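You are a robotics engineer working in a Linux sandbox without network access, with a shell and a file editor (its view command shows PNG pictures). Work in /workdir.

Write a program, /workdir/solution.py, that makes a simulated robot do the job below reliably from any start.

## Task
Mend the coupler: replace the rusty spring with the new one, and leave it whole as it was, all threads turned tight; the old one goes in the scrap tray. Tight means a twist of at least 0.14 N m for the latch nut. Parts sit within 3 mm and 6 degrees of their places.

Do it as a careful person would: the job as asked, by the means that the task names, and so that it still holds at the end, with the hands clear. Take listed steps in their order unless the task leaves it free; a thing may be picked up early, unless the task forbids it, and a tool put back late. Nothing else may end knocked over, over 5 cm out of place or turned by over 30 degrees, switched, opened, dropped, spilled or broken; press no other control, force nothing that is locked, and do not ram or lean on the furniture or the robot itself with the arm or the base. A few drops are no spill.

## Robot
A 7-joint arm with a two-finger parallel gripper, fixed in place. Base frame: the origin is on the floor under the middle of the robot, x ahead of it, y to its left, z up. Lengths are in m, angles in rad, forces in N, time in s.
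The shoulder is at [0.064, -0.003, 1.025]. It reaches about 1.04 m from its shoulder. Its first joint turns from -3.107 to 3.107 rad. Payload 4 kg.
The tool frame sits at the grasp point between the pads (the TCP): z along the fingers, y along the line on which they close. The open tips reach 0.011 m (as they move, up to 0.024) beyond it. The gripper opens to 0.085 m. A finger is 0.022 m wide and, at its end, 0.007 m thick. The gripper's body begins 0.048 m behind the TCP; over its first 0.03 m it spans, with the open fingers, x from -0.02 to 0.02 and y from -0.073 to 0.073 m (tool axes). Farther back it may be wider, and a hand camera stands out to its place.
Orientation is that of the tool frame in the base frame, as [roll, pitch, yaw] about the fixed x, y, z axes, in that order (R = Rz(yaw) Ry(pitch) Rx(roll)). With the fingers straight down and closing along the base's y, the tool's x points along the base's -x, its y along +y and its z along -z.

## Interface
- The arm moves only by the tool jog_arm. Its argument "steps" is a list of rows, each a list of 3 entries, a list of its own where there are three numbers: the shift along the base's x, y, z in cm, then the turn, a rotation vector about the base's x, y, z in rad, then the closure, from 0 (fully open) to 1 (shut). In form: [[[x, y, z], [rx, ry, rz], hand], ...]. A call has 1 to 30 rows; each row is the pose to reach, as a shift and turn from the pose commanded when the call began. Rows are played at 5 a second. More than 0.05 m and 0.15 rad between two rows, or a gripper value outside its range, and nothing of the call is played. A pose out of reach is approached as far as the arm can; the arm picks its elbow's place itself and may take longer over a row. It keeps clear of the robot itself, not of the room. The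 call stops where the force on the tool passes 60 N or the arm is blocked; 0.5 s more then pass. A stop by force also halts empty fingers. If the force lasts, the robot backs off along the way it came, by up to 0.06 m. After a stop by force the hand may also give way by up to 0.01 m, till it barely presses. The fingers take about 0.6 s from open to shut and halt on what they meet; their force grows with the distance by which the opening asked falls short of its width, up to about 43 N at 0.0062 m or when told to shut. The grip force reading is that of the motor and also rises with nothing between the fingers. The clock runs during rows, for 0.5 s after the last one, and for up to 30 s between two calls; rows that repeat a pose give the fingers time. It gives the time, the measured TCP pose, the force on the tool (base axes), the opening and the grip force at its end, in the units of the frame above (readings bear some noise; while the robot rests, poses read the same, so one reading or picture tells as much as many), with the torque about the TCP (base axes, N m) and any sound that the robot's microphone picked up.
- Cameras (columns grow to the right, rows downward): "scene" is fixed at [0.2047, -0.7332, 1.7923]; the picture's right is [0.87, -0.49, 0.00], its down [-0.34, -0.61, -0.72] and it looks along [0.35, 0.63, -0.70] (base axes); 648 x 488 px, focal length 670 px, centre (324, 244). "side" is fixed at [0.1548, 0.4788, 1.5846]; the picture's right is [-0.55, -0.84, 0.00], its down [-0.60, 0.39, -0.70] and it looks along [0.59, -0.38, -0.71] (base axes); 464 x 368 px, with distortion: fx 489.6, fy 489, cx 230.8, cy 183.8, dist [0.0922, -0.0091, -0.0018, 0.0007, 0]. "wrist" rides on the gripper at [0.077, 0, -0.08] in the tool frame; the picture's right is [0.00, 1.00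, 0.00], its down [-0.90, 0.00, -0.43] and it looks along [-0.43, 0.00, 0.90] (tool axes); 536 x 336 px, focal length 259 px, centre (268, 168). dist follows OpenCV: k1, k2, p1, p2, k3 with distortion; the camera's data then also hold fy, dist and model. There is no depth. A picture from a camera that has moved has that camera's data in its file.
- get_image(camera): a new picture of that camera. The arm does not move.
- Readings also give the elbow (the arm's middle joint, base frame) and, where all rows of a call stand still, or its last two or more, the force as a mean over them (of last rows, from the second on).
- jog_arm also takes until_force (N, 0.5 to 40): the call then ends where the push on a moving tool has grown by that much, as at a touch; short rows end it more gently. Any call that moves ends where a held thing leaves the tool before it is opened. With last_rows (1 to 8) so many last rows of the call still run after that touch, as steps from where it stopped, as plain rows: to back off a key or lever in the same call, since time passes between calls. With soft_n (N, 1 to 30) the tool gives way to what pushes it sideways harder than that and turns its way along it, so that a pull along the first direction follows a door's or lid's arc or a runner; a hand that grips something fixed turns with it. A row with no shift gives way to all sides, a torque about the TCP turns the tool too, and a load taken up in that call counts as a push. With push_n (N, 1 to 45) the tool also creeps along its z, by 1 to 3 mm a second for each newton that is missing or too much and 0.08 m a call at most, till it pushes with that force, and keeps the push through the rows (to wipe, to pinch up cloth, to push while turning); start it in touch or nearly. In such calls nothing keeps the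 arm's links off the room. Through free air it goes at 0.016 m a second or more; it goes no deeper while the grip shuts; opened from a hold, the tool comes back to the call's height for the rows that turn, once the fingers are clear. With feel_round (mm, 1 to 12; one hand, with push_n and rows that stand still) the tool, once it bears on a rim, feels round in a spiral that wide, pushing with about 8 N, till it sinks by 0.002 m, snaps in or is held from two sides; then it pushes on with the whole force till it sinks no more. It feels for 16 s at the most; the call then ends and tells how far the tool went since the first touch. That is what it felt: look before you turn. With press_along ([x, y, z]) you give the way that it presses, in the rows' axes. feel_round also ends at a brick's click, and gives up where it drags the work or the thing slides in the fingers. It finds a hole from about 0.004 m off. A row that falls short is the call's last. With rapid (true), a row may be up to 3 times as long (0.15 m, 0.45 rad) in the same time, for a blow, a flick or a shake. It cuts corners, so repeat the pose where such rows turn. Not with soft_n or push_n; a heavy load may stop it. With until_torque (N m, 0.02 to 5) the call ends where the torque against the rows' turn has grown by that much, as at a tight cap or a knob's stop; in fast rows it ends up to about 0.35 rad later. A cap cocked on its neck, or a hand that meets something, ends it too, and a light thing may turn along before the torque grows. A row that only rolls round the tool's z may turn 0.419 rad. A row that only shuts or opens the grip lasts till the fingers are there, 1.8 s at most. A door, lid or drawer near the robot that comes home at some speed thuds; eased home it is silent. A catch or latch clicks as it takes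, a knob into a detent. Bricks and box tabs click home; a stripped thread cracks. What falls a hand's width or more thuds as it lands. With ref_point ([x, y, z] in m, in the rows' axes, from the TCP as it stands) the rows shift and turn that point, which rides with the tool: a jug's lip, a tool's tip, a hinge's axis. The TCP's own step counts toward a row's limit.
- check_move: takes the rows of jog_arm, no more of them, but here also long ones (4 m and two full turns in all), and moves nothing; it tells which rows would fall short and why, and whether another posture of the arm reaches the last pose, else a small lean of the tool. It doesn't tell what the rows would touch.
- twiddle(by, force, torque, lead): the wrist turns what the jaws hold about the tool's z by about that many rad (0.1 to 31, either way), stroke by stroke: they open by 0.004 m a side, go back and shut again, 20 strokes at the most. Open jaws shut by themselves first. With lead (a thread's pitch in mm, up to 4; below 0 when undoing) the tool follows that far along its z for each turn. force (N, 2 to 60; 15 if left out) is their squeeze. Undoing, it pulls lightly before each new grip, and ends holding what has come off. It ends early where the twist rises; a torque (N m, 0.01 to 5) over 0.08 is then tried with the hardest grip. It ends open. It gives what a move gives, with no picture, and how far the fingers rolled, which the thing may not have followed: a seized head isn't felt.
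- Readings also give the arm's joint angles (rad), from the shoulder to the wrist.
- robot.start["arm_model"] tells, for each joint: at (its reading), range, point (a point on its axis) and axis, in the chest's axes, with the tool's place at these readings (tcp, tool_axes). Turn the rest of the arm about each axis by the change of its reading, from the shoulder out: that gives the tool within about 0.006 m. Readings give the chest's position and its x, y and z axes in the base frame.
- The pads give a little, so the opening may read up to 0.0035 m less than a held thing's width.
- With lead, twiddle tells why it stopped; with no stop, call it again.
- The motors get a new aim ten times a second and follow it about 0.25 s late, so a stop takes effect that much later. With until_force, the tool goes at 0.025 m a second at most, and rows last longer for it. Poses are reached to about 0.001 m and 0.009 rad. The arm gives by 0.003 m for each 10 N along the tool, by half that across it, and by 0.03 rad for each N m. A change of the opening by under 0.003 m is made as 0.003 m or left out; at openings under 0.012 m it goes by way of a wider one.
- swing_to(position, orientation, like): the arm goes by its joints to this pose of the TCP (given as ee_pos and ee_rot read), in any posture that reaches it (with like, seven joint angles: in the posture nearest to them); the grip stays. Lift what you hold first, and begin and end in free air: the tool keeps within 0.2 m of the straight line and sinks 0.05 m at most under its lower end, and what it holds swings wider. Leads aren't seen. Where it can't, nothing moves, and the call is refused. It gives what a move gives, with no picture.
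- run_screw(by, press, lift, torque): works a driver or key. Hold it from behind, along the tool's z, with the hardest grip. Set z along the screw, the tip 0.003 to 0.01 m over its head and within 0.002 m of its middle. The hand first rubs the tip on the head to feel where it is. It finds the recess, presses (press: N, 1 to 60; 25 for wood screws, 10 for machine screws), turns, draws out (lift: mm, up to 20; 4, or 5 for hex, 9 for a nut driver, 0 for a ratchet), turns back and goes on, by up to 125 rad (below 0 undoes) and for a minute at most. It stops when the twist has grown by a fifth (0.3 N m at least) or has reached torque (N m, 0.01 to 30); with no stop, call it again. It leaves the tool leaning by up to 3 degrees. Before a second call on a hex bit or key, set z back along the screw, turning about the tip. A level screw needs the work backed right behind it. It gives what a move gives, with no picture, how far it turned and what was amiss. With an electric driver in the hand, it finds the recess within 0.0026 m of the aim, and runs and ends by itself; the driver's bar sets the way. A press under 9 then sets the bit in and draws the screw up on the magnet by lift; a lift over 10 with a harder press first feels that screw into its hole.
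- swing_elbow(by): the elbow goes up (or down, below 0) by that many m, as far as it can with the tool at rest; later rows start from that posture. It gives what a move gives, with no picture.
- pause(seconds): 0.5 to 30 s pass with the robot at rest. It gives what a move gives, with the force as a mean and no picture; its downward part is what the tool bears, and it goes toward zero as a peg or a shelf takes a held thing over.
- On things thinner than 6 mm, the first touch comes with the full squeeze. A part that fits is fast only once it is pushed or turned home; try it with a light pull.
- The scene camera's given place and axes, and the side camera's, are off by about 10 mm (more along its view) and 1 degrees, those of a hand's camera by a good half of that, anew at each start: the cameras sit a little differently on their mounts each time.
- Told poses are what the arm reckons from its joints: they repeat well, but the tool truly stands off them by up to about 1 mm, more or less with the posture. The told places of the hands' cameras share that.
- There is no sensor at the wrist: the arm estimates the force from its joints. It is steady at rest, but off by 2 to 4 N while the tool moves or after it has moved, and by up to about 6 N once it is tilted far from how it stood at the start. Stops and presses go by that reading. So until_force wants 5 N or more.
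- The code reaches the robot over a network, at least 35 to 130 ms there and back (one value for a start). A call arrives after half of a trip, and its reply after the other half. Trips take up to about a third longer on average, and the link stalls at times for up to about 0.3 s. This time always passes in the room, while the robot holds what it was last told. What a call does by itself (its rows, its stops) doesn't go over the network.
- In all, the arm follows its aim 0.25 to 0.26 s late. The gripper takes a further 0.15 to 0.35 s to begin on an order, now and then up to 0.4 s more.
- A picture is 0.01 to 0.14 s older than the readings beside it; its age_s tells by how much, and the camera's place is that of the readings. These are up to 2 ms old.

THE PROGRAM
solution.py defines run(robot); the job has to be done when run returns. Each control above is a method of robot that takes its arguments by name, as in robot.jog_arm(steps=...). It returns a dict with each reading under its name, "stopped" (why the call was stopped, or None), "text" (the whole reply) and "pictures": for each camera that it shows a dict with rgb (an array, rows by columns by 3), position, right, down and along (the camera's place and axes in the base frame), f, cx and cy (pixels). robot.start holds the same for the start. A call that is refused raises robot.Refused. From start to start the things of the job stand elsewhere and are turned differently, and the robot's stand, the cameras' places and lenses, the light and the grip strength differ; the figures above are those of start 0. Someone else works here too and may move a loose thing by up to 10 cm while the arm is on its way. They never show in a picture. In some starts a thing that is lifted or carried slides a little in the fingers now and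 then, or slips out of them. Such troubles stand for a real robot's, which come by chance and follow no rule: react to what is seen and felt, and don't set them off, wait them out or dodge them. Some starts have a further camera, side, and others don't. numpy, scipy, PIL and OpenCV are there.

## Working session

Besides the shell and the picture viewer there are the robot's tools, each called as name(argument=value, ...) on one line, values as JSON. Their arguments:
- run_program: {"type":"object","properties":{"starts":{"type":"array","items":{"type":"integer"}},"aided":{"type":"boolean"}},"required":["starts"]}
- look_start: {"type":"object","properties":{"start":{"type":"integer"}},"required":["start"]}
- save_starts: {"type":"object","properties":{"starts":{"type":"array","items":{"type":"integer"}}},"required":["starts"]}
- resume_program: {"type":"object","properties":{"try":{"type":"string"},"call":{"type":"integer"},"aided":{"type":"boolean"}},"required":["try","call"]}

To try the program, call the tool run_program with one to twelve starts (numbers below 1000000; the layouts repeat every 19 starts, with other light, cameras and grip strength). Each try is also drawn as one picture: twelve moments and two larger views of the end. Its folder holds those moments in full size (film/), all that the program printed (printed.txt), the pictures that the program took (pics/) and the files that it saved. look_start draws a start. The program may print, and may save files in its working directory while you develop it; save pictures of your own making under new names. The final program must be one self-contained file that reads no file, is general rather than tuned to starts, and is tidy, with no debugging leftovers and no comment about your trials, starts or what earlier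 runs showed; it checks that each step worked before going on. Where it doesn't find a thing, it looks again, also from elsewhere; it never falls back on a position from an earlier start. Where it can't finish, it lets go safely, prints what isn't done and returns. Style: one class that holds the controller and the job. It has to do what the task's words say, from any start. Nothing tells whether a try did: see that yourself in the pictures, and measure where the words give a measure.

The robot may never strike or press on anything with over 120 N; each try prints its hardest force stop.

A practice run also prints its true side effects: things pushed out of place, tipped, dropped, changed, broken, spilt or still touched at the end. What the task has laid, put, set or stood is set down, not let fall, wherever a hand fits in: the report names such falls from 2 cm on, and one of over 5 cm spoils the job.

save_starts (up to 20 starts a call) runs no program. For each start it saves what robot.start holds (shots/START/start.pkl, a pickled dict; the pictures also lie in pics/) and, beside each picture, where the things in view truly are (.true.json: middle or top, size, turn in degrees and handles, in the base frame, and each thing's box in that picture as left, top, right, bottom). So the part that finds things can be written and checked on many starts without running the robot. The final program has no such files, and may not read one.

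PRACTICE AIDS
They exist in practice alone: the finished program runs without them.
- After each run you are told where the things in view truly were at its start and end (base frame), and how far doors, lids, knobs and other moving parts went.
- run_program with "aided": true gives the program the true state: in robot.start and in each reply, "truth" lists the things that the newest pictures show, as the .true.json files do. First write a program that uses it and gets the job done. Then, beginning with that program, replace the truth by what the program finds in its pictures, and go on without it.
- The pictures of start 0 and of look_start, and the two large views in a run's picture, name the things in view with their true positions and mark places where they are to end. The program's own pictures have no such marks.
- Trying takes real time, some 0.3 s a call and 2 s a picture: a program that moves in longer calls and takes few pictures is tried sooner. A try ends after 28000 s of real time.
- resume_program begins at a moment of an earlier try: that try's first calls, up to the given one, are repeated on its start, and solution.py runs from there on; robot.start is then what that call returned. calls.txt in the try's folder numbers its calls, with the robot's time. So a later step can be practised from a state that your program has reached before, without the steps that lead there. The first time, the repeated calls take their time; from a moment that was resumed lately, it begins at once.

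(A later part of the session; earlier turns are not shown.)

```bash
cd /workdir && ls && ls dev runs && wc -l src/* && cat src/a_head.py
```

```text
dev
pics
runs
shots
solution.py
src
src0
start0
v
dev:
base.py
build.sh
cs.py
e1.py
e2.py
e3.py
e4.py
e5.py
e6.py
lib.py
mont.py
mounts.pkl
t1.py
t10.py
t11.py
t12.py
t2.py
t3.py
t4.py
t5.py
t6.py
t7.py
t8.py
t9.py
wrap.py
x1.py

runs:
002_start11
003_start11
004_start11
005_start11
006_start0
006_start1
006_start14
006_start4
006_start5
006_start7
007_start11
009_start38
009_start39
009_start42
009_start44
010_start38
  240 src/a_head.py
  342 src/b_vision.py
  560 src/c_job.py
 1142 total
"""Mend the ball coupler: swap its rusty latch spring for the new one.

On the coupler's stud sit, from the bottom up: spring, clamp, washer, nut. The stud's frame has its
origin on top of the stud and its x toward the coupler's tail. A part's frame has its origin in the
middle of its hole, on its underside.
"""
import functools
import math
from types import SimpleNamespace

import cv2
import numpy as np
from scipy.ndimage import map_coordinates
from scipy.optimize import least_squares
from scipy.spatial.transform import Rotation

MM = 0.001
UP = np.array([0.0, 0.0, 1.0])

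# The arm: its shoulder, the hand's length from the wrist to the TCP, and how far the wrist may go.
SHOULDER = np.array([0.06, 0.0, 1.025])
HAND_LENGTH = 0.3095
WRIST_REACH = 0.72
FULL_OPENING = 85 * MM
FINGER_WIDTH = 22 * MM
# How far a part may slide in the fingers without being lost.
SLIDE = 10 * MM

# The bench's height is a first guess that a touch on the stud corrects.
BENCH_Z = 0.740
BENCH_COLOUR = np.array([137.5, 110.0, 82.0])
STUD_TOP = 117 * MM
TRAY_FLOOR = 4 * MM
# A nut that is not yet screwed on rests this far below the stud's top.
THREAD_START = -9 * MM
PITCH_MM = 1.5
TIGHT_TORQUE = 0.3

# Each part's size, where its underside sits below the stud's top, and how far above its underside the fingertips grip it.
PARTS = {
    "old spring": SimpleNamespace(width=17.6 * MM, height=34 * MM, seat=-67 * MM, grip=18 * MM, opening=30 * MM),
    "new spring": SimpleNamespace(width=17.6 * MM, height=34 * MM, seat=-67 * MM, grip=18 * MM, opening=32 * MM),
    "clamp": SimpleNamespace(width=38 * MM, height=12 * MM, seat=-33 * MM, grip=1 * MM, opening=50 * MM),
    "washer": SimpleNamespace(width=30 * MM, height=3 * MM, seat=-21 * MM, grip=0.5 * MM, opening=42 * MM),
    "nut": SimpleNamespace(width=19 * MM, height=14 * MM, seat=-18 * MM, grip=1 * MM, opening=32 * MM),
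}

# The coupler as boxes (lower and upper corner, mm, in the stud's frame): base plate, cup, channel floor, walls, stud.
COUPLER = np.array([[[-111, -55, -117], [146, 55, -106]], [[-96, -37, -106], [-21, 37, -35]], [[-21, -38, -106], [150, 38, -67]],
                    [[-58, -38, -67], [45, -33, -35]], [[-58, 33, -67], [45, 38, -35]],
                    [[45, -38, -67], [150, -33, -13]], [[45, 33, -67], [150, 38, -13]], [[-5, -5, -67], [5, 5, 0]]]) * MM


# ---------------------------------------------------------------- geometry
def wrap(angle, period=2 * math.pi):
    return (angle + period / 2) % period - period / 2


def heading(angle):
    return np.array([math.cos(angle), math.sin(angle), 0.0])


def bearing(point):
    """The direction of a point as seen from the shoulder."""
    return math.atan2(point[1] - SHOULDER[1], point[0] - SHOULDER[0])


def apart(one, other):
    """Level distance between points."""
    return np.linalg.norm((np.asarray(one) - other)[..., :2], axis=-1)


def at(point, z):
    return np.array([point[0], point[1], z])


def turn(vector):
    return Rotation.from_rotvec(vector).as_matrix()


def turn_between(start, end):
    return Rotation.from_matrix(end[:3, :3] @ start[:3, :3].T).as_rotvec()


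def swing(start, end):
    """The shortest rotation vector from one unit vector to another."""
    axis = np.cross(start, end)
    size = np.linalg.norm(axis)
    return axis / size * math.atan2(size, start @ end) if size > 1e-9 else np.zeros(3)


def frame(position, axes=None):
    pose = np.eye(4)
    pose[:3, 3] = position
    if axes is not None:
        pose[:3, :3] = axes
    return pose


def upright(position, yaw=0.0):
    return frame(position, turn(UP * yaw))


def shifted(pose, shift):
    return frame(shift) @ pose


def raised(pose, z):
    return frame(at(pose[:3, 3], z), pose[:3, :3])


def nudge(pose, step):
    """The pose after a shift and a turn (six numbers) in its own axes."""
    return pose @ frame(step[:3], turn(step[3:]))


def carry(pose, points):
    return np.asarray(points) @ pose[:3, :3].T + pose[:3, 3]


def yaw_of(pose):
    return math.atan2(pose[1, 0], pose[0, 0])


def box_corners(xs, ys, zs):
    return np.array([[x, y, z] for x in xs for y in ys for z in zs])


def circle(radius, z, count=24):
    angles = np.arange(count) * 2 * math.pi / count
    return np.stack([radius * np.cos(angles), radius * np.sin(angles), np.full(count, z)], 1)


def cylinder(radius, low, high):
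    return np.vstack([circle(radius, low), circle(radius, high)])


# ---------------------------------------------------------------- the hand
def tool_pose(position, azimuth, lean=(0.0, 0.0, 0.0)):
    """Fingers down with the camera toward `azimuth`, then leant by a rotation vector."""
    c, s = math.cos(azimuth), math.sin(azimuth)
    return frame(position, turn(lean) @ np.array([[c, s, 0.0], [s, -c, 0.0], [0.0, 0.0, -1.0]]))


def tilted(tool, tilt):
    """The tool pose turned about its closing line, so that the camera goes up."""
    return nudge(tool, [0, 0, 0, 0, tilt, 0])


def azimuth_and_lean(tool):
    lean = swing(-UP, tool[:3, 2])
    return yaw_of(turn(-lean) @ tool[:3, :3]), lean


def outward_lean(position, angle):
    return np.cross(-UP, heading(bearing(position))) * angle


def reachable(tool):
    return np.linalg.norm(tool[:3, 3] - HAND_LENGTH * tool[:3, 2] - SHOULDER) <= WRIST_REACH


def within_reach(tool):
    """The same tool pose, leant outward about the TCP as far as the arm needs."""
    for angle in np.arange(0, 1.0, 0.01):
        leant = frame(tool[:3, 3], turn(outward_lean(tool[:3, 3], angle)) @ tool[:3, :3])
        if reachable(leant):
            break
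    return leant


def tip_reach(opening):
    """How far the fingertips stand beyond the TCP."""
    return MM * float(np.interp(opening / MM, [0, 15, 25, 35, 45, 60, 85], [24.5, 24.6, 24.3, 23.4, 22.2, 19.2, 11.3]))


def finger_solids(tool, opening):
    """Boxes that enclose the fingers as the hand camera sees them."""
    half, tip = opening / 2, tip_reach(opening)
    boxes = []
    for side in (-1, 1):
        boxes.append(box_corners((-13 * MM, 13 * MM), (side * (half - MM), side * (half + 9 * MM)), (tip - 40 * MM, tip + 2 * MM)))
        boxes.append(box_corners((-15 * MM, 15 * MM), (side * half, side * (half + 18 * MM)), (tip - 50 * MM, tip - 9 * MM)))
        boxes.append(box_corners((-21 * MM, 21 * MM), (side * (half - 4 * MM), side * (half + 45 * MM)), (-70 * MM, tip - 39 * MM)))
    return [carry(tool, box) for box in boxes]


@functools.cache
def hand_points(opening):
    """Points on the outside of the fingers, the gripper's body, the camera and the wrist, in the tool frame."""
    half, tip = opening / 2 / MM, tip_reach(opening) / MM
    sections = np.array([(-78, 30, 64 + 0.22 * half), (-63, 20, 58 + 0.37 * half), (-48, 20, 50 + 0.54 * half), (-33, 19, 41 + 0.7 * half),
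                         (tip - 42, 15, half + 22), (tip - 26, 13, half + 16), (tip - 12, 12, half + 14), (tip, 11, half + 7)])
    points = [box_corners((60, 88), np.linspace(-45, 45, 5), (-72,)), box_corners((100, -68), (-45, 0, 45), (-97,))]
    points += [circle(50, z, 12) for z in (-105, -150, -200, -250, -310, -350)]
    for z in np.linspace(-78, tip, 18):
        x, y = (np.interp(z, sections[:, 0], sections[:, k]) for k in (1, 2))
        points.append(box_corners(np.linspace(-x, x, 5), (-y, -(y + half) / 2, -half, half, (y + half) / 2, y), (z,)))
    return np.vstack(points) * MM


# ---------------------------------------------------------------- the parts
def solid(part):
    """The corners of a part's convex hull."""
    size = PARTS[part]
    if part == "clamp":
        return box_corners((-37 * MM, 18 * MM), (-19 * MM, 19 * MM), (0, size.height))
    if part == "nut":
        return np.vstack([circle(10.97 * MM, 0, 6), circle(10.97 * MM, 10.8 * MM, 6), circle(8 * MM, size.height)])
    return cylinder(size.width / 2, 0, size.height)


def middle(part, pose):
    return carry(pose, UP * PARTS[part].height / 2)


def lowest(part, pose):
    return carry(pose, solid(part))[:, 2].min()


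def standing(pose):
    return abs(pose[2, 2]) > 0.9


def right_way_up(part, pose):
    return pose[2, 2] > 0.9 or (standing(pose) and part not in ("nut", "clamp"))


def grip_pose(part, pose, azimuth, tilt=0.0, side=0.0):
    """The tool pose that grips a resting part, which then sits `side` along the tool's x."""
    rise = middle(part, pose)[2] - lowest(part, pose) - (PARTS[part].grip if standing(pose) else 1 * MM)
    depth = (rise - (FINGER_WIDTH / 2 + side * np.sign(tilt)) * abs(math.sin(tilt))) / math.cos(tilt)
    return tilted(tool_pose(middle(part, pose), azimuth), tilt) @ frame([-side, 0, depth - tip_reach(PARTS[part].width)])


def placing_pose(part, hold, place, azimuth, tilt):
    """The tool pose at which a held part, or else a fingertip, meets the surface at `place`."""
    tool = tilted(tool_pose(np.zeros(3), azimuth), tilt)
    tips = carry(tool, box_corners((-FINGER_WIDTH / 2, FINGER_WIDTH / 2), (0,), (tip_reach(PARTS[part].width),)))
    return shifted(tool, place - at(middle(part, tool @ hold), min(lowest(part, tool @ hold), tips[:, 2].min())))
```

```bash
cd /workdir && cat src/b_vision.py
```

```text
# ---------------------------------------------------------------- pictures
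def colour_gains(picture):
    """Factors on red, green and blue that give the bench top its usual colour."""
    r, g, b = cv2.split(picture["rgb"].astype(np.float32))
    bench = (r > 1.1 * g) & (r < 1.45 * g) & (b < 0.87 * g) & (b > 0.62 * g) & (g > 40)
    return BENCH_COLOUR / np.median(picture["rgb"][bench], axis=0) if bench.mean() > 0.04 else np.ones(3)


def make_view(picture, gains):
    """A picture with its colours balanced and its lens straightened."""
    rgb = cv2.GaussianBlur((picture["rgb"] * gains).astype(np.float32), (0, 0), 0.6)
    lens = np.array([[picture["f"], 0, picture["cx"]], [0, picture.get("fy", picture["f"]), picture["cy"]], [0, 0, 1.0]])
    if np.any(picture.get("dist", 0)):
        rgb = cv2.undistort(rgb, lens, np.asarray(picture["dist"], float))
    axes = Rotation.from_matrix(np.stack([picture[k] for k in ("right", "down", "along")], 1)).as_matrix()
    return SimpleNamespace(rgb=rgb, lens=lens, pose=frame(picture["position"], axes), hidden=np.zeros(rgb.shape[:2], np.uint8))


def project(view, points, pose=None):
    pose = view.pose if pose is None else pose
    local = (np.asarray(points) - pose[:3, 3]) @ pose[:3, :3]
    return (local / np.maximum(local[..., 2:], 1e-3) @ view.lens.T)[..., :2]


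def on_level(view, pixels, z):
    """Where the rays through these pixels meet a level plane."""
    pixels = np.asarray(pixels, float)
    rays = np.concatenate([pixels, np.ones_like(pixels[..., :1])], -1) @ np.linalg.inv(view.lens).T @ view.pose[:3, :3].T
    return view.pose[:3, 3] + rays * ((z - view.pose[2, 3]) / np.minimum(rays[..., 2:], -1e-3))


def shade(view, solids):
    """Mask of the pixels that these convex solids (arrays of corners) cover."""
    mask = np.zeros(view.hidden.shape, np.uint8)
    for corners in solids:
        cv2.fillConvexPoly(mask, cv2.convexHull(np.clip(project(view, corners), -2000, 2000).round().astype(np.int32)), 1)
    return mask


def plan_view(view, image, centre, half, pixel):
    """Resample an image onto the level square round `centre`; rows run along y, columns along x."""
    steps = np.arange(-round(half / pixel), round(half / pixel) + 1) * pixel
    xs, ys = np.meshgrid(steps, steps)
    points = centre + np.stack([xs, ys, np.zeros_like(xs)], -1)
    pixels = project(view, points).astype(np.float32)
    return cv2.remap(image.astype(np.float32), pixels, None, cv2.INTER_LINEAR), points


def opened(mask, size):
    """A mask without its parts that are narrower than `size` pixels."""
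    return cv2.morphologyEx(mask.astype(np.uint8), cv2.MORPH_OPEN, cv2.getStructuringElement(cv2.MORPH_ELLIPSE, (size, size))) > 0


def closed(image):
    return cv2.morphologyEx(image, cv2.MORPH_CLOSE, np.ones((3, 3)))


def tint(view, name):
    """How strongly each pixel shows a colour, from 0 to 1, whatever its brightness."""
    r, g, b = cv2.split(view.rgb)
    level = g + 8
    if name == "brass":
        value = ((2 * g - r - b) / level - 0.08) / 0.12 * (r > 0.92 * g)
    elif name == "blue":
        value = ((b - r) / (b + r + 16) - 0.08) / 0.1
    elif name == "red":
        value = ((r + b - 2 * g) / level - 0.25) / 0.2 * (r > 1.3 * b) * (g - b < 0.17 * (r - b))
    elif name == "rust":
        value = ((r - g) / level - 0.32) / 0.14 * (g - b > 0.17 * (r - b))
    elif name == "grey":
        value = (0.26 - np.hypot(r - g, b - g) / level) / 0.12
    else:
        value = (0.2 - np.hypot(r - 1.25 * g, b - 0.745 * g) / level) / 0.1 * (g > 45) * (g < 175)
    return np.clip(value, 0, 1) * (view.hidden == 0)


def contrast(view, part):
    """An image, linear in colour, that is higher on the part than round it."""
    r, g, b = cv2.split(view.rgb)
    if part == "clamp":
        return np.maximum(2 * g - r - b, 0)
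    if part == "nut":
        return np.maximum(b - r, 0)
    if part == "new spring":
        return closed(-np.abs(b - r))
    if part == "old spring":
        return closed(40 * tint(view, "rust"))
    return -np.abs(b - r)


# ---------------------------------------------------------------- outlines
def round_wall(radius, low, high, count=36):
    """Samples of a wall as rows of x, y, outward x, outward y, lower z, upper z."""
    out = circle(1.0, 0.0, count)[:, :2]
    return np.hstack([out * radius, out, np.tile([low, high], (count, 1))])


def clamp_wall():
    rows = [[17.6, y, 1, 0, 0, 12] for y in np.linspace(-16, 16, 13)]
    for side in (-1, 1):
        rows += [[x, side * 18.8, 0, side, 0, 12] for x in np.linspace(-33, 15, 15)]
    rows += [[-54 + 24.7 * math.cos(a), 24.7 * math.sin(a), -math.cos(a), -math.sin(a), 0, 12] for a in np.linspace(-0.6, 0.6, 11)]
    return np.array(rows) * [MM, MM, 1, 1, MM, MM]


# Of the nut, its blue collar is tracked.
WALL = {"clamp": clamp_wall(), "washer": round_wall(14.5 * MM, 0, 3 * MM), "nut": round_wall(7.95 * MM, 10.8 * MM, 14 * MM),
        "new spring": round_wall(8.85 * MM, 0.7 * MM, 33.3 * MM), "old spring": round_wall(8.85 * MM, 0.7 * MM, 33.3 * MM)}
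# What shows of the assembled latch, by height over the clamp's underside, and what hides parts of it.
STACK = [("clamp", 0.0), ("washer", 12 * MM), ("nut", 15 * MM)]
STACK_SOLIDS = [cylinder(12 * MM, 15 * MM, 27 * MM), cylinder(9.5 * MM, 27 * MM, 30 * MM), cylinder(6 * MM, 20 * MM, 34 * MM)]


def outline(view, part, pose):
    """Points on the part's silhouette in its own frame, and the outline's direction at each."""
    eye = carry(np.linalg.inv(pose), view.pose[:3, 3])
    wall = WALL[part]
    facing = np.sum((eye[:2] - wall[:, :2]) * wall[:, 2:4], 1) > 0
    points = np.column_stack([wall[:, :2], np.where(facing, wall[:, 4], wall[:, 5])])
    along = np.column_stack([-wall[:, 3], wall[:, 2], np.zeros(len(wall))])
    for k in np.flatnonzero(facing != np.roll(facing, 1)) if "spring" in part else ():
        points = np.vstack([points, [[*wall[k, :2], z] for z in np.linspace(*wall[k, 4:], 10)]])
        along = np.vstack([along, np.tile(-UP if facing[k] else UP, (10, 1))])
    if part != "clamp":
        return points, along
    # The clamp's flanks and nose mirror dark things, so their lower edges cannot be trusted.
    usable = ~facing | (wall[:, 2] > 0.99)
    return points[usable], along[usable]


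def find_edges(view, image, pose, points, along, reach, blind):
    """For outline points, the nearest place across the outline where the image falls off."""
    pixels = project(view, carry(pose, points))
    tangent = project(view, carry(pose, points + 0.1 * MM * along)) - pixels
    normal = np.column_stack([-tangent[:, 1], tangent[:, 0]]) / np.linalg.norm(tangent, axis=1)[:, None]
    offsets = np.arange(-reach - 1.5, reach + 1.51, 0.5)
    probes = (pixels[:, None] + normal[:, None] * offsets[:, None]).transpose(2, 0, 1)[::-1]
    profile = map_coordinates(image, probes, order=1, mode="nearest")
    fall = profile[:, :-4] - profile[:, 4:]
    offsets = offsets[2:-2]
    best = 1 + np.argmax((fall * np.exp(-0.5 * (offsets / (reach + 1)) ** 2))[:, 1:-1], 1)
    before, peak, after = (fall[np.arange(len(best)), best + k] for k in (-1, 0, 1))
    offset = offsets[best] + 0.5 * np.clip((after - before) / (2 * np.maximum(2 * peak - before - after, 1e-3)), -1, 1)
    seen = map_coordinates(blind, probes[:, :, len(offsets) // 2 + 2], order=0, cval=1) == 0
    good = seen & (peak > 7)
    return SimpleNamespace(points=points[good], pixels=(pixels + normal * offset[:, None])[good], normals=normal[good], visible=int(seen.sum()))


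def edge_errors(view, edges, pose, camera=None):
    return np.sum((project(view, carry(pose, edges.points), camera) - edges.pixels) * edges.normals, 1)


def fit_outline(view, parts, pose, spread, solids=(), reaches=(6, 3, 2)):
    """Fit a rigid stack, given as (part, height over the stack's frame) pairs, to the edges in a view.

    `spread` is how far each of the pose's six numbers may be off. `solids` are corner arrays in the
    stack's frame that hide all parts but the nut. Returns the pose, the share of the outline that was
    found, and the edges.
    """
    images = {part: contrast(view, part) for part, _ in parts}
    spread = np.asarray(spread, float)
    step = np.zeros(6)
    for reach in reaches:
        now = nudge(pose, step * spread)
        covered = view.hidden | shade(view, [carry(now, corners) for corners in solids])
        found = []
        for part, lift in parts:
            points, along = outline(view, part, now @ frame(UP * lift))
            found.append(find_edges(view, images[part], now, points + UP * lift, along, reach, view.hidden if part == "nut" else covered))
        edges = SimpleNamespace(**{key: np.vstack([getattr(one, key) for one in found]) for key in ("points", "pixels", "normals")})
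        step = least_squares(lambda x: np.append(edge_errors(view, edges, nudge(pose, x * spread)), 0.7 * x), step,
                             loss="soft_l1", f_scale=0.5, max_nfev=12).x
    pose = nudge(pose, step * spread)
    share = np.sum(np.abs(edge_errors(view, edges, pose)) < 1.0) / max(sum(one.visible for one in found), 12)
    return pose, share, edges


# ---------------------------------------------------------------- finding things
def blobs(mask, points, smallest, largest):
    """Middles and masks of the patches of a plan view whose area lies in a range."""
    cell = (points[0, 1, 0] - points[0, 0, 0]) ** 2
    count, labels, stats, _ = cv2.connectedComponentsWithStats(mask.astype(np.uint8))
    return [(points[labels == k].mean(0), labels == k) for k in range(1, count) if smallest < stats[k, cv2.CC_STAT_AREA] * cell < largest]


def coupler_candidates(view, bench_z):
    """Brass patches of the clamp's size that lie amid steel, with bench top farther round; best first."""
    centre = np.array([0.2, 0.0, bench_z + STUD_TOP + PARTS["washer"].seat])
    brass, points = plan_view(view, tint(view, "brass"), centre, 0.9, 3 * MM)
    grey, bench = (plan_view(view, tint(view, name), centre, 0.9, 3 * MM)[0] for name in ("grey", "bench"))
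    ranked = []
    for place, patch in blobs(closed(brass) > 0.5, points, 400e-6, 4500e-6):
        away = np.linalg.norm(points - place, axis=2)
        area = brass[patch].sum() * (3 * MM) ** 2
        ranked.append((min(area / 1200e-6, 1) * grey[(away > 0.03) & (away < 0.05)].mean() * bench[(away > 0.09) & (away < 0.14)].mean(), place))
    return [place for score, place in sorted(ranked, key=lambda item: -item[0]) if score > 0.02]


def match_clamp(view, centre, half):
    """The upright clamp's likeliest pose in a square, and a score up to 1."""
    pixel = 1.5 * MM
    brass, points = plan_view(view, tint(view, "brass"), centre + UP * PARTS["clamp"].height, half, pixel)
    xs, ys = np.meshgrid(*[np.arange(-34, 35) * pixel / MM] * 2)
    best = (-1.0, None)
    for yaw in np.arange(48) * math.pi / 24:
        x, y = xs * math.cos(yaw) + ys * math.sin(yaw), ys * math.cos(yaw) - xs * math.sin(yaw)
        body = (x < 18) & (x > -37) & (abs(y) < 19) & (np.hypot(x + 54, y) > 24.7)
        face = body & (np.hypot(x, y) > 15)
        rim = (~body & (x < 28) & (x > -45) & (abs(y) < 27)) | (np.hypot(x, y) < 13)
        score = cv2.filter2D(brass, -1, (face / face.sum() - rim / rim.sum()).astype(np.float32), borderType=cv2.BORDER_CONSTANT)
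        peak = np.unravel_index(np.argmax(score), score.shape)
        if score[peak] > best[0]:
            best = (float(score[peak]), upright(at(points[peak], centre[2]), yaw))
    return best[1], best[0]


def find_stack(view, guess, half):
    """The assembled latch's pose and edges in a square round a guess of the clamp's place, or None."""
    pose, score = match_clamp(view, guess, half)
    pose, share, edges = fit_outline(view, STACK, pose, [5 * MM, 5 * MM, 5 * MM, 0.02, 0.02, 0.15], STACK_SOLIDS)
    return SimpleNamespace(pose=pose, edges=edges) if score > 0.45 and share > 0.6 else None


def hull_middle(hull):
    moments = cv2.moments(hull)
    return np.array([moments["m10"], moments["m01"]]) / max(moments["m00"], 1e-6)


def match_silhouette(view, hull, corners, poses):
    """Of these poses, each slid on its level onto a convex outline, the one whose corners fill it best, and the overlap."""
    best = (0.0, poses[0])
    for pose in poses:
        level = carry(pose, corners)[:, 2].mean()
        for _ in range(3):
            model = cv2.convexHull(project(view, carry(pose, corners)).astype(np.float32))
            shift = on_level(view, hull_middle(hull), level) - on_level(view, hull_middle(model), level)
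            pose = shifted(pose, shift)
        common = cv2.intersectConvexConvex(hull, model)[0]
        overlap = common / max(cv2.contourArea(hull) + cv2.contourArea(model) - common, 1e-6)
        best = max(best, (overlap, pose), key=lambda item: item[0])
    return best[1], best[0]


def patches(view, mask, level, smallest, largest):
    """Convex outlines and places of the compact patches in a mask whose area, face on, lies in a range."""
    found = []
    for contour in cv2.findContours(mask.astype(np.uint8), cv2.RETR_EXTERNAL, cv2.CHAIN_APPROX_NONE)[0]:
        hull = cv2.convexHull(contour).astype(np.float32)
        place = on_level(view, hull_middle(hull), level)
        scale = (place - view.pose[:3, 3]) @ view.pose[:3, 2] / view.lens[0, 0]
        if smallest < cv2.contourArea(hull) * scale ** 2 < largest and cv2.contourArea(contour) > 0.7 * cv2.contourArea(hull):
            found.append((hull, place))
    return found


def part_mask(view, part):
    """The pixels that have the part's colour."""
    mask = closed(tint(view, {"nut": "blue", "old spring": "rust", "clamp": "brass"}.get(part, "grey"))) > 0.5
    return mask if part == "nut" else opened(mask, 5)


def spot(view, part, support):
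    """The part's possible resting poses in a view, each with a score up to 1; `support` gives the surface's height at a place."""
    found = []
    area = PARTS[part].width ** 2
    for hull, place in patches(view, part_mask(view, part), support(view.pose[:3, 3]) + 12 * MM, 0.3 * area, 3.5 * area):
        foot = at(place, support(place))
        if part == "clamp":
            pose, score = match_clamp(view, foot, 0.07)
        else:
            poses = [upright(foot)]
            if "spring" in part:
                lying = frame(UP * PARTS[part].width / 2, turn([0, math.pi / 2, 0]))
                poses += [upright(foot, yaw) @ lying for yaw in np.arange(24) * math.pi / 24]
            wall = WALL[part]
            corners = np.vstack([wall[:, [0, 1, 4]], wall[:, [0, 1, 5]]])
            pose, score = match_silhouette(view, hull, corners, poses)
        if score > 0.55:
            spread = [3 * MM, 3 * MM, 1e-5, 1e-5, 1e-5, 0.15] if pose[2, 2] > 0.5 else [1e-5, 3 * MM, 3 * MM, 0.15, 1e-5, 1e-5]
            pose, share, _ = fit_outline(view, [(part, 0)], pose, spread, reaches=(3, 2))
            found.append((min(score, share), pose))
    return sorted(found, key=lambda item: -item[0])


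def find_tray(view, bench_z):
    """Middle, yaw and half sides of the red tray's rim, or None where it isn't seen whole."""
    for hull, _ in patches(view, tint(view, "red") > 0.5, bench_z, 0.010, 0.035):
        centre, sides, angle = cv2.minAreaRect(on_level(view, hull[:, 0], bench_z + 22 * MM)[:, :2].astype(np.float32))
        if 0.115 < min(sides) < 0.145 and 0.145 < max(sides) < 0.18:
            return SimpleNamespace(pose=upright(at(centre, bench_z + TRAY_FLOOR), math.radians(angle)), half=np.array(sides) / 2)
    return None


# ---------------------------------------------------------------- hand camera calibration
def pad_outline(opening):
    """The inner and rear edges of the two grey fingertips, in the tool frame, and their directions."""
    rear = tip_reach(opening) - 38.8 * MM
    points, along = [], []
    for side in (-1, 1):
        points += [[11 * MM, side * (opening / 2 + 2 * MM), rear + z * MM] for z in np.linspace(4, 34, 12)]
        points += [[11 * MM, side * (opening / 2 + y * MM), rear] for y in np.linspace(3.2, 6.2, 5)]
        along += [[0, 0, -side]] * 12 + [[0, 1, 0]] * 5
    return np.array(points), np.array(along, float)


def find_pads(views):
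    """Edges of the open fingertips in each view, after a search over the camera's shift on its mount."""
    points, along = pad_outline(views[0].opening)
    inward = np.where(along[:, 1:2] > 0, [0, 0, 1], np.sign(points[:, 1:2]) * [0, 1, 0]) * 1.4 * MM
    shifts = np.stack(np.meshgrid(*[np.arange(-20, 21) * MM] * 3), -1).reshape(-1, 1, 3)
    score = np.inf
    for view in views:
        grey, dark = (map_coordinates(view.rgb[..., 1], project(view, carry(view.tool, points + way * inward - shifts), view.told).T[::-1],
                                      order=0, mode="nearest").T for way in (1, -1))
        score = np.minimum(score, np.clip((grey - dark) / (grey + dark + 10), -0.1, 0.25) * (dark < 80))
    shift = shifts[np.argmax(score.mean(1)), 0]
    found = []
    for view in views:
        moved = SimpleNamespace(lens=view.lens, pose=frame(view.told[:3, 3] + view.tool[:3, :3] @ shift, view.told[:3, :3]))
        found.append(find_edges(moved, 2 * view.rgb[..., 1], view.tool, points, along, 4, 0 * view.hidden))
    return found


def calibrate(views, stack_edges, stack, height_spread):
    """The camera's error on its mount, the stack's pose and the misfit in pixels, from views in like postures."""
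    pads = find_pads(views)
    scale = np.array([MM] * 3 + [0.01] * 3)

    def misfit(x):
        pose = upright(stack[:3, 3] + x[6:9] * MM, yaw_of(stack) + x[9] * 0.01)
        rows = []
        for view, on_stack, on_pads in zip(views, stack_edges, pads):
            camera = nudge(view.told, x[:6] * scale)
            rows += [edge_errors(view, on_stack, pose, camera), edge_errors(view, on_pads, view.tool, camera)]
        return np.concatenate(rows + [x[:3] / 12, x[3:6] / 1.2, x[8:9] * MM / height_spread])

    fit = least_squares(misfit, np.zeros(10), loss="soft_l1", f_scale=0.5)
    pose = upright(stack[:3, 3] + fit.x[6:9] * MM, yaw_of(stack) + fit.x[9] * 0.01)
    enough = min(len(edges.points) for edges in pads) >= 20
    return fit.x[:6] * scale, pose, float(np.percentile(np.abs(fit.fun), 75)) if enough else math.inf
```

```bash
cd /workdir && sed -n 1,420p src/c_job.py
```

```text
class CouplerRepair:
    """The arm's controller and the job.

    RuntimeError gives the job up. InterruptedError means that a step went amiss in a way that a fresh
    attempt at it can mend, as when a part leaves the fingers.
    """

    def __init__(self, robot):
        self.robot = robot
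        self.note(robot.start)
        self.aim = self.tool
        self.opening = FULL_OPENING
        first = robot.start["pictures"].get("wrist") or self.picture("wrist")
        self.camera_in_tool = np.linalg.inv(self.tool) @ make_view(first, np.ones(3)).pose
        self.gains = None
        self.mount = np.zeros(6)
        self.bench_z = BENCH_Z
        self.stud = None
        self.chart = None
        self.tray = None
        self.places = {}
        self.held = None
        self.hold = None
        self.tilt = 0.0

    # ------------------------------------------------------------ the job
    def run(self):
        steps = [("find the coupler", self.find_coupler),
                 ("take the nut off", self.remove_nut),
                 ("take the clamp and washer off", self.remove_clamp),
                 ("put the rusty spring in the scrap tray", self.scrap_old_spring),
                 ("fit the new spring", self.fit_spring),
                 ("fit the clamp and washer", self.fit_clamp),
                 ("fit the nut", self.fit_nut),
                 ("tighten the nut", self.tighten_nut),
                 ("check the finished latch", self.inspect)]
        for done, (_, step) in enumerate(steps):
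            try:
                self.persist(step)
            except (RuntimeError, self.robot.Refused) as trouble:
                self.let_go()
                print(f"Stopped because {trouble}. Not done: " + "; ".join(name for name, _ in steps[done:]) + ".")
                return
        print("The coupler is mended and the rusty spring is in the scrap tray.")

    def persist(self, step, attempts=5):
        for _ in range(attempts):
            try:
                return step()
            except InterruptedError as trouble:
                reason = str(trouble)
                print(f"Trying again, since {reason}.")
                self.let_go()
        raise RuntimeError(reason)

    def find_coupler(self):
        self.grip(FULL_OPENING)
        self.move(shifted(self.aim, UP * max(0.0, self.bench_z + 0.36 - self.aim[2, 3])))
        for guess in self.coupler_guesses():
            wide = self.overview(guess, 0.05)
            found = filter(None, (find_stack(wide, at(place, self.seat_z("clamp")), 0.05) for place in coupler_candidates(wide, self.bench_z)[:2]))
            stack = next(found, None)
            if stack:
                break
        else:
            raise RuntimeError("the coupler was not found")
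        near = self.overview(stack.pose[:3, 3], 0.16)
        self.measure_stud(stack.pose)
        for view in (wide, near):
            view.pose = nudge(view.told, self.mount)
            view.hidden = shade(view, finger_solids(view.tool, view.opening))
        self.chart_bench([wide, near])
        self.places["clamp"] = shifted(self.parking_pose("clamp", self.judge_for_clamp), -UP * 18 * MM)
        self.tray = find_tray(wide, self.bench_z) or find_tray(near, self.bench_z)
        springs = self.sight(wide, "new spring") + self.sight(near, "new spring")
        if springs:
            self.places["new spring"] = springs[0]

    def judge_for_clamp(self, place, azimuth):
        tool = grip_pose("clamp", upright(place), azimuth)
        return self.gap(tool, PARTS["clamp"].opening + 10 * MM), tool

    def coupler_guesses(self):
        """Where the fixed cameras see the coupler, then places all round the arm."""
        for camera in self.robot.start["pictures"]:
            if camera != "wrist":
                picture = self.picture(camera)
                yield from coupler_candidates(make_view(picture, colour_gains(picture)), self.bench_z)[:1]
        for angle in (0.0, 0.7, 1.4, -0.7, -1.4):
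            yield SHOULDER + 0.62 * heading(angle)

    def measure_stud(self, stack):
        """Calibrate the hand camera on the latch from two heights, then feel the top of the stud."""
        views, edges = [], []
        for height in (93 * MM, 28 * MM):
            self.move(within_reach(tool_pose(at(stack[:3, 3], self.bench_z + STUD_TOP + height), yaw_of(stack))), settle=True)
            views.append(self.look())
            found = find_stack(views[-1], at(stack[:3, 3], self.seat_z("clamp")), 0.05)
            if not found:
                raise InterruptedError("the latch was not seen from close by")
            edges.append(found.edges)
            self.mount, stack, misfit = calibrate(views, edges, found.pose, 2 * MM if len(views) == 1 else 20 * MM)
        if misfit > 1.0:
            raise InterruptedError("the views of the latch disagree")
        top = stack[:3, 3] - UP * PARTS["clamp"].seat + UP * tip_reach(0)
        self.move(tool_pose(top + UP * 12 * MM, yaw_of(stack)))
        self.grip(0)
        self.move(tool_pose(top + UP * 5 * MM, yaw_of(stack)))
        if not self.feel_down(16 * MM):
            raise InterruptedError("the stud was not felt where it was seen")
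        self.bench_z = self.tool[2, 3] - tip_reach(0) - STUD_TOP
        self.move(tool_pose(top + UP * 12 * MM, yaw_of(stack)))
        self.mount, stack, _ = calibrate(views, edges, upright(at(stack[:3, 3], self.seat_z("clamp")), yaw_of(stack)), 0.2 * MM)
        self.stud = upright(at(stack[:3, 3], self.bench_z + STUD_TOP), yaw_of(stack))

    def remove_nut(self):
        self.grip(PARTS["nut"].opening)
        self.travel(shifted(grip_pose("nut", self.seated("nut"), yaw_of(self.stud) + math.pi / 6), UP * 1.3 * MM))
        for _ in range(7):
            stop = self.twiddle(by=-31, lead=-PITCH_MM)
            if "come off" in stop:
                break
        else:
            raise RuntimeError("the nut did not come off")
        self.regrip_nut()

    def regrip_nut(self):
        azimuth = azimuth_and_lean(self.tool)[0]
        self.feel_down(10 * MM)
        self.grip(PARTS["nut"].opening)
        self.move(raised(self.aim, self.seat_z("nut") + 2 * MM + tip_reach(PARTS["nut"].width)))
        self.take_hold("nut", upright(at(self.tool[:3, 3], self.stud[2, 3] + THREAD_START), azimuth))
        self.lift_off()
        self.put_aside()

    def remove_clamp(self):
        self.take_from_stud("clamp")
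        self.put_aside()

    def scrap_old_spring(self):
        self.take_from_stud("old spring")
        self.set_down(self.scrap_place())

    def fit_spring(self):
        self.fetch("new spring")
        self.put_on_stud()

    def fit_clamp(self):
        self.fetch("clamp")
        self.put_on_stud()

    def fit_nut(self):
        self.fetch("nut")
        self.put_on_stud()

    def tighten_nut(self):
        self.travel(shifted(grip_pose("nut", self.places["nut"], yaw_of(self.stud)), UP * 3 * MM))
        for _ in range(6):
            stop = self.twiddle(by=31, lead=PITCH_MM, torque=TIGHT_TORQUE)
            if "torque" in stop:
                break
        else:
            raise RuntimeError("the nut did not come tight")
        self.rise()

    def inspect(self):
        self.travel(within_reach(tool_pose(self.stud[:3, 3] + UP * 40 * MM, yaw_of(self.stud))))
        self.grip(FULL_OPENING)
        stack = find_stack(self.look(), self.seated("clamp")[:3, 3], 0.04)
        self.move(within_reach(tool_pose(self.stud[:3, 3] + UP * 0.13, yaw_of(self.stud))))
        if not stack:
            raise RuntimeError("the latch does not look as it did")

    # ------------------------------------------------------------ handling parts
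    def seat_z(self, part):
        return self.bench_z + STUD_TOP + PARTS[part].seat

    def seated(self, part):
        return shifted(self.stud, UP * PARTS[part].seat)

    def take_hold(self, part, pose):
        """Shut the fingers on a part that rests at this pose."""
        opening = self.opening
        self.grip(0)
        if self.reading["gripper_width"] < 10 * MM:
            self.grip(opening)
            raise InterruptedError(f"the fingers missed the {part}")
        self.held = part
        self.hold = np.linalg.inv(self.tool) @ pose
        self.hold[1, 3] -= middle(part, self.hold)[1]
        self.tilt = math.asin(self.tool[2, 0])

    def take_from_stud(self, part):
        self.grip(PARTS[part].opening)
        self.travel(grip_pose(part, self.seated(part), yaw_of(self.stud)))
        self.take_hold(part, self.seated(part))
        self.lift_off()

    def lift_off(self):
        self.move(raised(self.aim, self.travel_z()), step=8 * MM)
        self.look()

    def fetch(self, part):
        """Take a loose part upright into upright fingers, first turning it over or bringing it nearer where need be."""
        for _ in range(8):
            pose = self.examine(part)
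            turning = None if right_way_up(part, pose) else self.plan_turn(part, pose)
            if turning:
                self.turn_over(part, pose, turning)
                continue
            self.pick(part, pose, self.plan_grip(part, pose))
            if right_way_up(part, pose) and abs(self.tilt) < 0.04:
                return
            self.put_aside()
        raise RuntimeError(f"the {part} could not be stood upright")

    def examine(self, part):
        """Find a loose part and return its pose as seen from just above it."""
        self.grip(PARTS[part].opening + 10 * MM)
        pose = self.locate(part)
        for _ in range(4):
            goal = self.plan_grip(part, pose)
            top = carry(pose, solid(part))[:, 2].max()
            self.travel(within_reach(raised(goal, top + 38 * MM)), direct=True)
            seen = self.sight(self.look(), part, pose)
            steady = seen and apart(middle(part, seen[0]), middle(part, pose)) < 5 * MM
            pose = seen[0] if seen else self.locate(part)
            self.places[part] = pose
            if steady:
                return pose
        raise InterruptedError(f"the {part} could not be pinned down")

    def pick(self, part, pose, goal):
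        """Come down round a loose part with the fingers open, and shut them."""
        self.opening = PARTS[part].opening
        self.travel(within_reach(shifted(goal, UP * 25 * MM)), direct=True)
        self.move(goal, step=5 * MM, until_force=6)
        if self.tool[2, 3] > goal[2, 3] + 4 * MM:
            raise InterruptedError(f"the fingers met something on the way to the {part}")
        self.take_hold(part, pose)
        self.look()

    def grip_azimuths(self, part, pose):
        """Where the camera may point so that the fingers close on the part's flanks."""
        if not standing(pose):
            azimuth = math.atan2(pose[1, 2], pose[0, 2])
            return [azimuth, azimuth + math.pi]
        if part == "clamp":
            return [yaw_of(pose)]
        return [bearing(pose[:3, 3]), *(yaw_of(self.stud) + np.arange(24) * math.pi / 12)]

    def plan_grip(self, part, pose):
        """Of the grips that suit the part, one with room for the hand that is turned and tilted little."""
        best = (-math.inf, None)
        for azimuth in self.grip_azimuths(part, pose):
            for tilt in (0.0, 0.1, -0.1, 0.2, -0.2, 0.3, -0.3, 0.45, -0.45, 0.6):
                tool = grip_pose(part, pose, azimuth, tilt)
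                if reachable(shifted(tool, UP * 5 * MM)):
                    worth = min(self.gap(tool, PARTS[part].opening), 8 * MM) - MM * abs(wrap(azimuth - yaw_of(self.stud))) / 2
                    best = max(best, (worth - MM * (2 * (tilt != 0) + 4 * abs(tilt)), tool), key=lambda item: item[0])
        if best[1] is None:
            raise RuntimeError(f"the {part} is out of reach")
        return best[1]

    def turns(self, part, pose):
        """The ways to give a fallen part a quarter turn where it lies: the room for the hand, and its poses before and after."""
        place = at(middle(part, pose), lowest(part, pose))
        for azimuth in self.grip_azimuths(part, pose):
            for before, after in ((-0.7, 0.87), (0.87, -0.7)):
                start = grip_pose(part, pose, azimuth, before, -np.sign(before) * 3 * MM)
                hold = np.linalg.inv(start) @ pose
                poses = [start] + [placing_pose(part, hold, place, azimuth, tilt) for tilt in (0.0, after)]
                if (poses[2] @ hold)[2, 2] > pose[2, 2] + 0.5 or "spring" in part:
                    if all(reachable(shifted(tool, UP * 25 * MM)) for tool in poses):
                        yield min(self.gap(tool, PARTS[part].opening, part) for tool in poses), poses

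    def plan_turn(self, part, pose):
        room, poses = max(self.turns(part, pose), key=lambda item: item[0], default=(0.0, None))
        return poses if room > 4 * MM else None

    def turn_over(self, part, pose, poses):
        self.pick(part, pose, poses[0])
        self.move(*(shifted(tool, UP * 14 * MM) for tool in poses))
        self.set_down(poses[-1])

    def put_aside(self):
        """Put the held part on free bench top as it was picked up; a fallen one where there is room to turn it over."""
        part, hold, tilt = self.held, self.hold, self.tilt
        fallen = not right_way_up(part, tilted(tool_pose(np.zeros(3), 0.0), tilt) @ hold)

        def judge(place, azimuth):
            tool = placing_pose(part, hold, place, azimuth, tilt)
            room = self.gap(tool, PARTS[part].opening + 10 * MM, part) if reachable(shifted(tool, UP * 25 * MM)) else -1.0
            if fallen and room > 0:
                room = min(room, max((gap for gap, _ in self.turns(part, tool @ hold)), default=-1.0))
            return room, tool

        self.set_down(self.parking_pose(part, judge, fallen or abs(tilt) > 0.15))

    def set_down(self, goal):
        """Lower the held part till it bears, with the tool near this pose, and let go."""
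        part = self.held
        self.travel(within_reach(shifted(goal, UP * (SLIDE + 4 * MM))))
        self.look()
        if not self.feel_down(2 * SLIDE + 10 * MM, step=3 * MM):
            raise InterruptedError(f"nothing bore the {part}")
        self.release()
        self.rise()

    def release(self):
        part, self.held = self.held, None
        self.places[part] = self.tool @ self.hold
        self.grip(min(self.reading["gripper_width"] + 12 * MM, FULL_OPENING))

    def put_on_stud(self):
        """Thread the held part over the stud, feeling round where it lands on the top, and lower it to its seat."""
        part = self.held
        goal = tool_pose(np.zeros(3), yaw_of(self.stud))
        goal = shifted(goal, self.stud[:3, 3] - (goal @ self.hold)[:3, 3])
        self.travel(raised(goal, self.travel_z()), settle=True)
        view = self.look()
        doubt = SLIDE
        if part == "nut":
            goal = shifted(goal, UP * self.measure_slide(view))
            doubt = 0.0
        rings = [radius * MM * heading(yaw_of(self.stud) + angle) for radius in (2.2, 4.2) for angle in np.array([1, 4, 0, 3, 2, 5]) * math.pi / 3]
        for offset in [np.zeros(3)] + rings:
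            self.move(shifted(goal, offset + UP * (3 * MM + doubt)))
            if not self.feel_down(9 * MM + 2 * doubt, 8):
                break
            goal, doubt = raised(goal, self.tool[2, 3] + MM), 0.0
            self.move(shifted(self.aim, UP * 4 * MM))
        else:
            raise InterruptedError(f"the {part} did not go over the stud")
        rest = THREAD_START if part == "nut" else PARTS[part].seat
        for force in (6, 10):
            self.feel_down(self.tool[2, 3] - goal[2, 3] - rest + doubt + 8 * MM, force, 4 * MM)
            if self.tool[2, 3] < goal[2, 3] + rest + 2 * MM:
                break
        self.release()
        self.places[part] = shifted(self.stud, UP * rest)
        self.rise()
        self.look()

    def measure_slide(self, view):
        """How far the held part has slid toward the fingertips."""
        view.hidden[:] = 0
        fits = [fit_outline(view, [(self.held, 0)], view.tool @ shifted(self.hold, UP * slide), [0.5 * MM, 0.5 * MM, 4 * MM, 0.01, 0.03, 0.01])
                for slide in np.linspace(-SLIDE, SLIDE, 5)]
        pose, share, _ = max(fits, key=lambda fit: fit[1])
        return (np.linalg.inv(view.tool) @ pose)[2, 3] - self.hold[2, 3] if share > 0.5 else 0.0

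    def let_go(self):
        """Put down whatever is held and take the hand up."""
        try:
            if self.held:
                self.rise()
                self.put_aside()
        except (InterruptedError, RuntimeError, self.robot.Refused):
            self.held = None
        self.grip(min(self.reading["gripper_width"] + 12 * MM, FULL_OPENING))
        self.rise()

    # ------------------------------------------------------------ looking
    def picture(self, camera):
        return self.robot.get_image(camera=camera)["pictures"][camera]

    def look(self):
        picture = self.picture("wrist")
        if self.stud is None:
            self.gains = colour_gains(picture)
        view = make_view(picture, self.gains)
        view.tool, view.opening = self.tool, self.reading["gripper_width"]
        view.told = self.tool @ self.camera_in_tool
        view.pose = nudge(view.told, self.mount)
        view.hidden = shade(view, finger_solids(view.tool, view.opening))
        return view

    def overview(self, place, back):
        """Look straight down from high up, with the TCP so much nearer to the shoulder than the place."""
        position = at(place - back * heading(bearing(place)), self.bench_z + 0.35)
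        self.move(within_reach(tool_pose(position, bearing(place), outward_lean(place, 0.44))), settle=True)
        return self.look()

    def sight(self, view, part, expected=None):
        """Poses at which a view shows the loose part, the nearest to the expected pose first."""
        poses = [pose for score, pose in spot(view, part, lambda place: self.support(view, place)) if score > 0.55]
        poses = [pose for pose in poses if apart(pose[:3, 3], self.stud[:3, 3]) < 0.45]
        return poses if expected is None else sorted(poses, key=lambda pose: apart(middle(part, pose), middle(part, expected)))

    def locate(self, part):
        """Look for a loose part where it was last seen, then from higher up all round."""
        expected = self.places.get(part)
        if expected is not None:
            self.travel(within_reach(tool_pose(at(middle(part, expected), self.travel_z()), azimuth_and_lean(self.plan_grip(part, expected))[0])), settle=True)
            seen = self.sight(self.look(), part, expected)
            if seen:
                return seen[0]
        self.rise()
        for along in (0.0, -0.2, 0.2):
            seen = self.sight(self.overview(carry(self.stud, [along, 0, 0]), 0.1), part, expected)
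            if seen:
                return seen[0]
        raise RuntimeError(f"the {part} was not found")

    def support(self, view, place):
        """The height of the surface under a part at this place."""
        trays = plan_view(view, np.maximum(tint(view, "blue"), tint(view, "red")), at(place, self.bench_z), 0.04, 2 * MM)[0]
        return self.bench_z + (TRAY_FLOOR if trays.mean() > 0.3 else 0.0)

    # ------------------------------------------------------------ room
    def chart_bench(self, views):
        """Chart the bare bench top, and how far each place lies within something tall or unseen."""
        centre, half, pixel = at(self.stud[:3, 3], self.bench_z), 0.56, 4 * MM
        bare = low = 0
        for view in views:
            plan, points = plan_view(view, np.dstack([tint(view, name) for name in ("bench", "blue", "red")]), centre, half, pixel)
            bare, low = np.maximum(bare, plan[..., 0]), np.maximum(low, plan.max(2))
```

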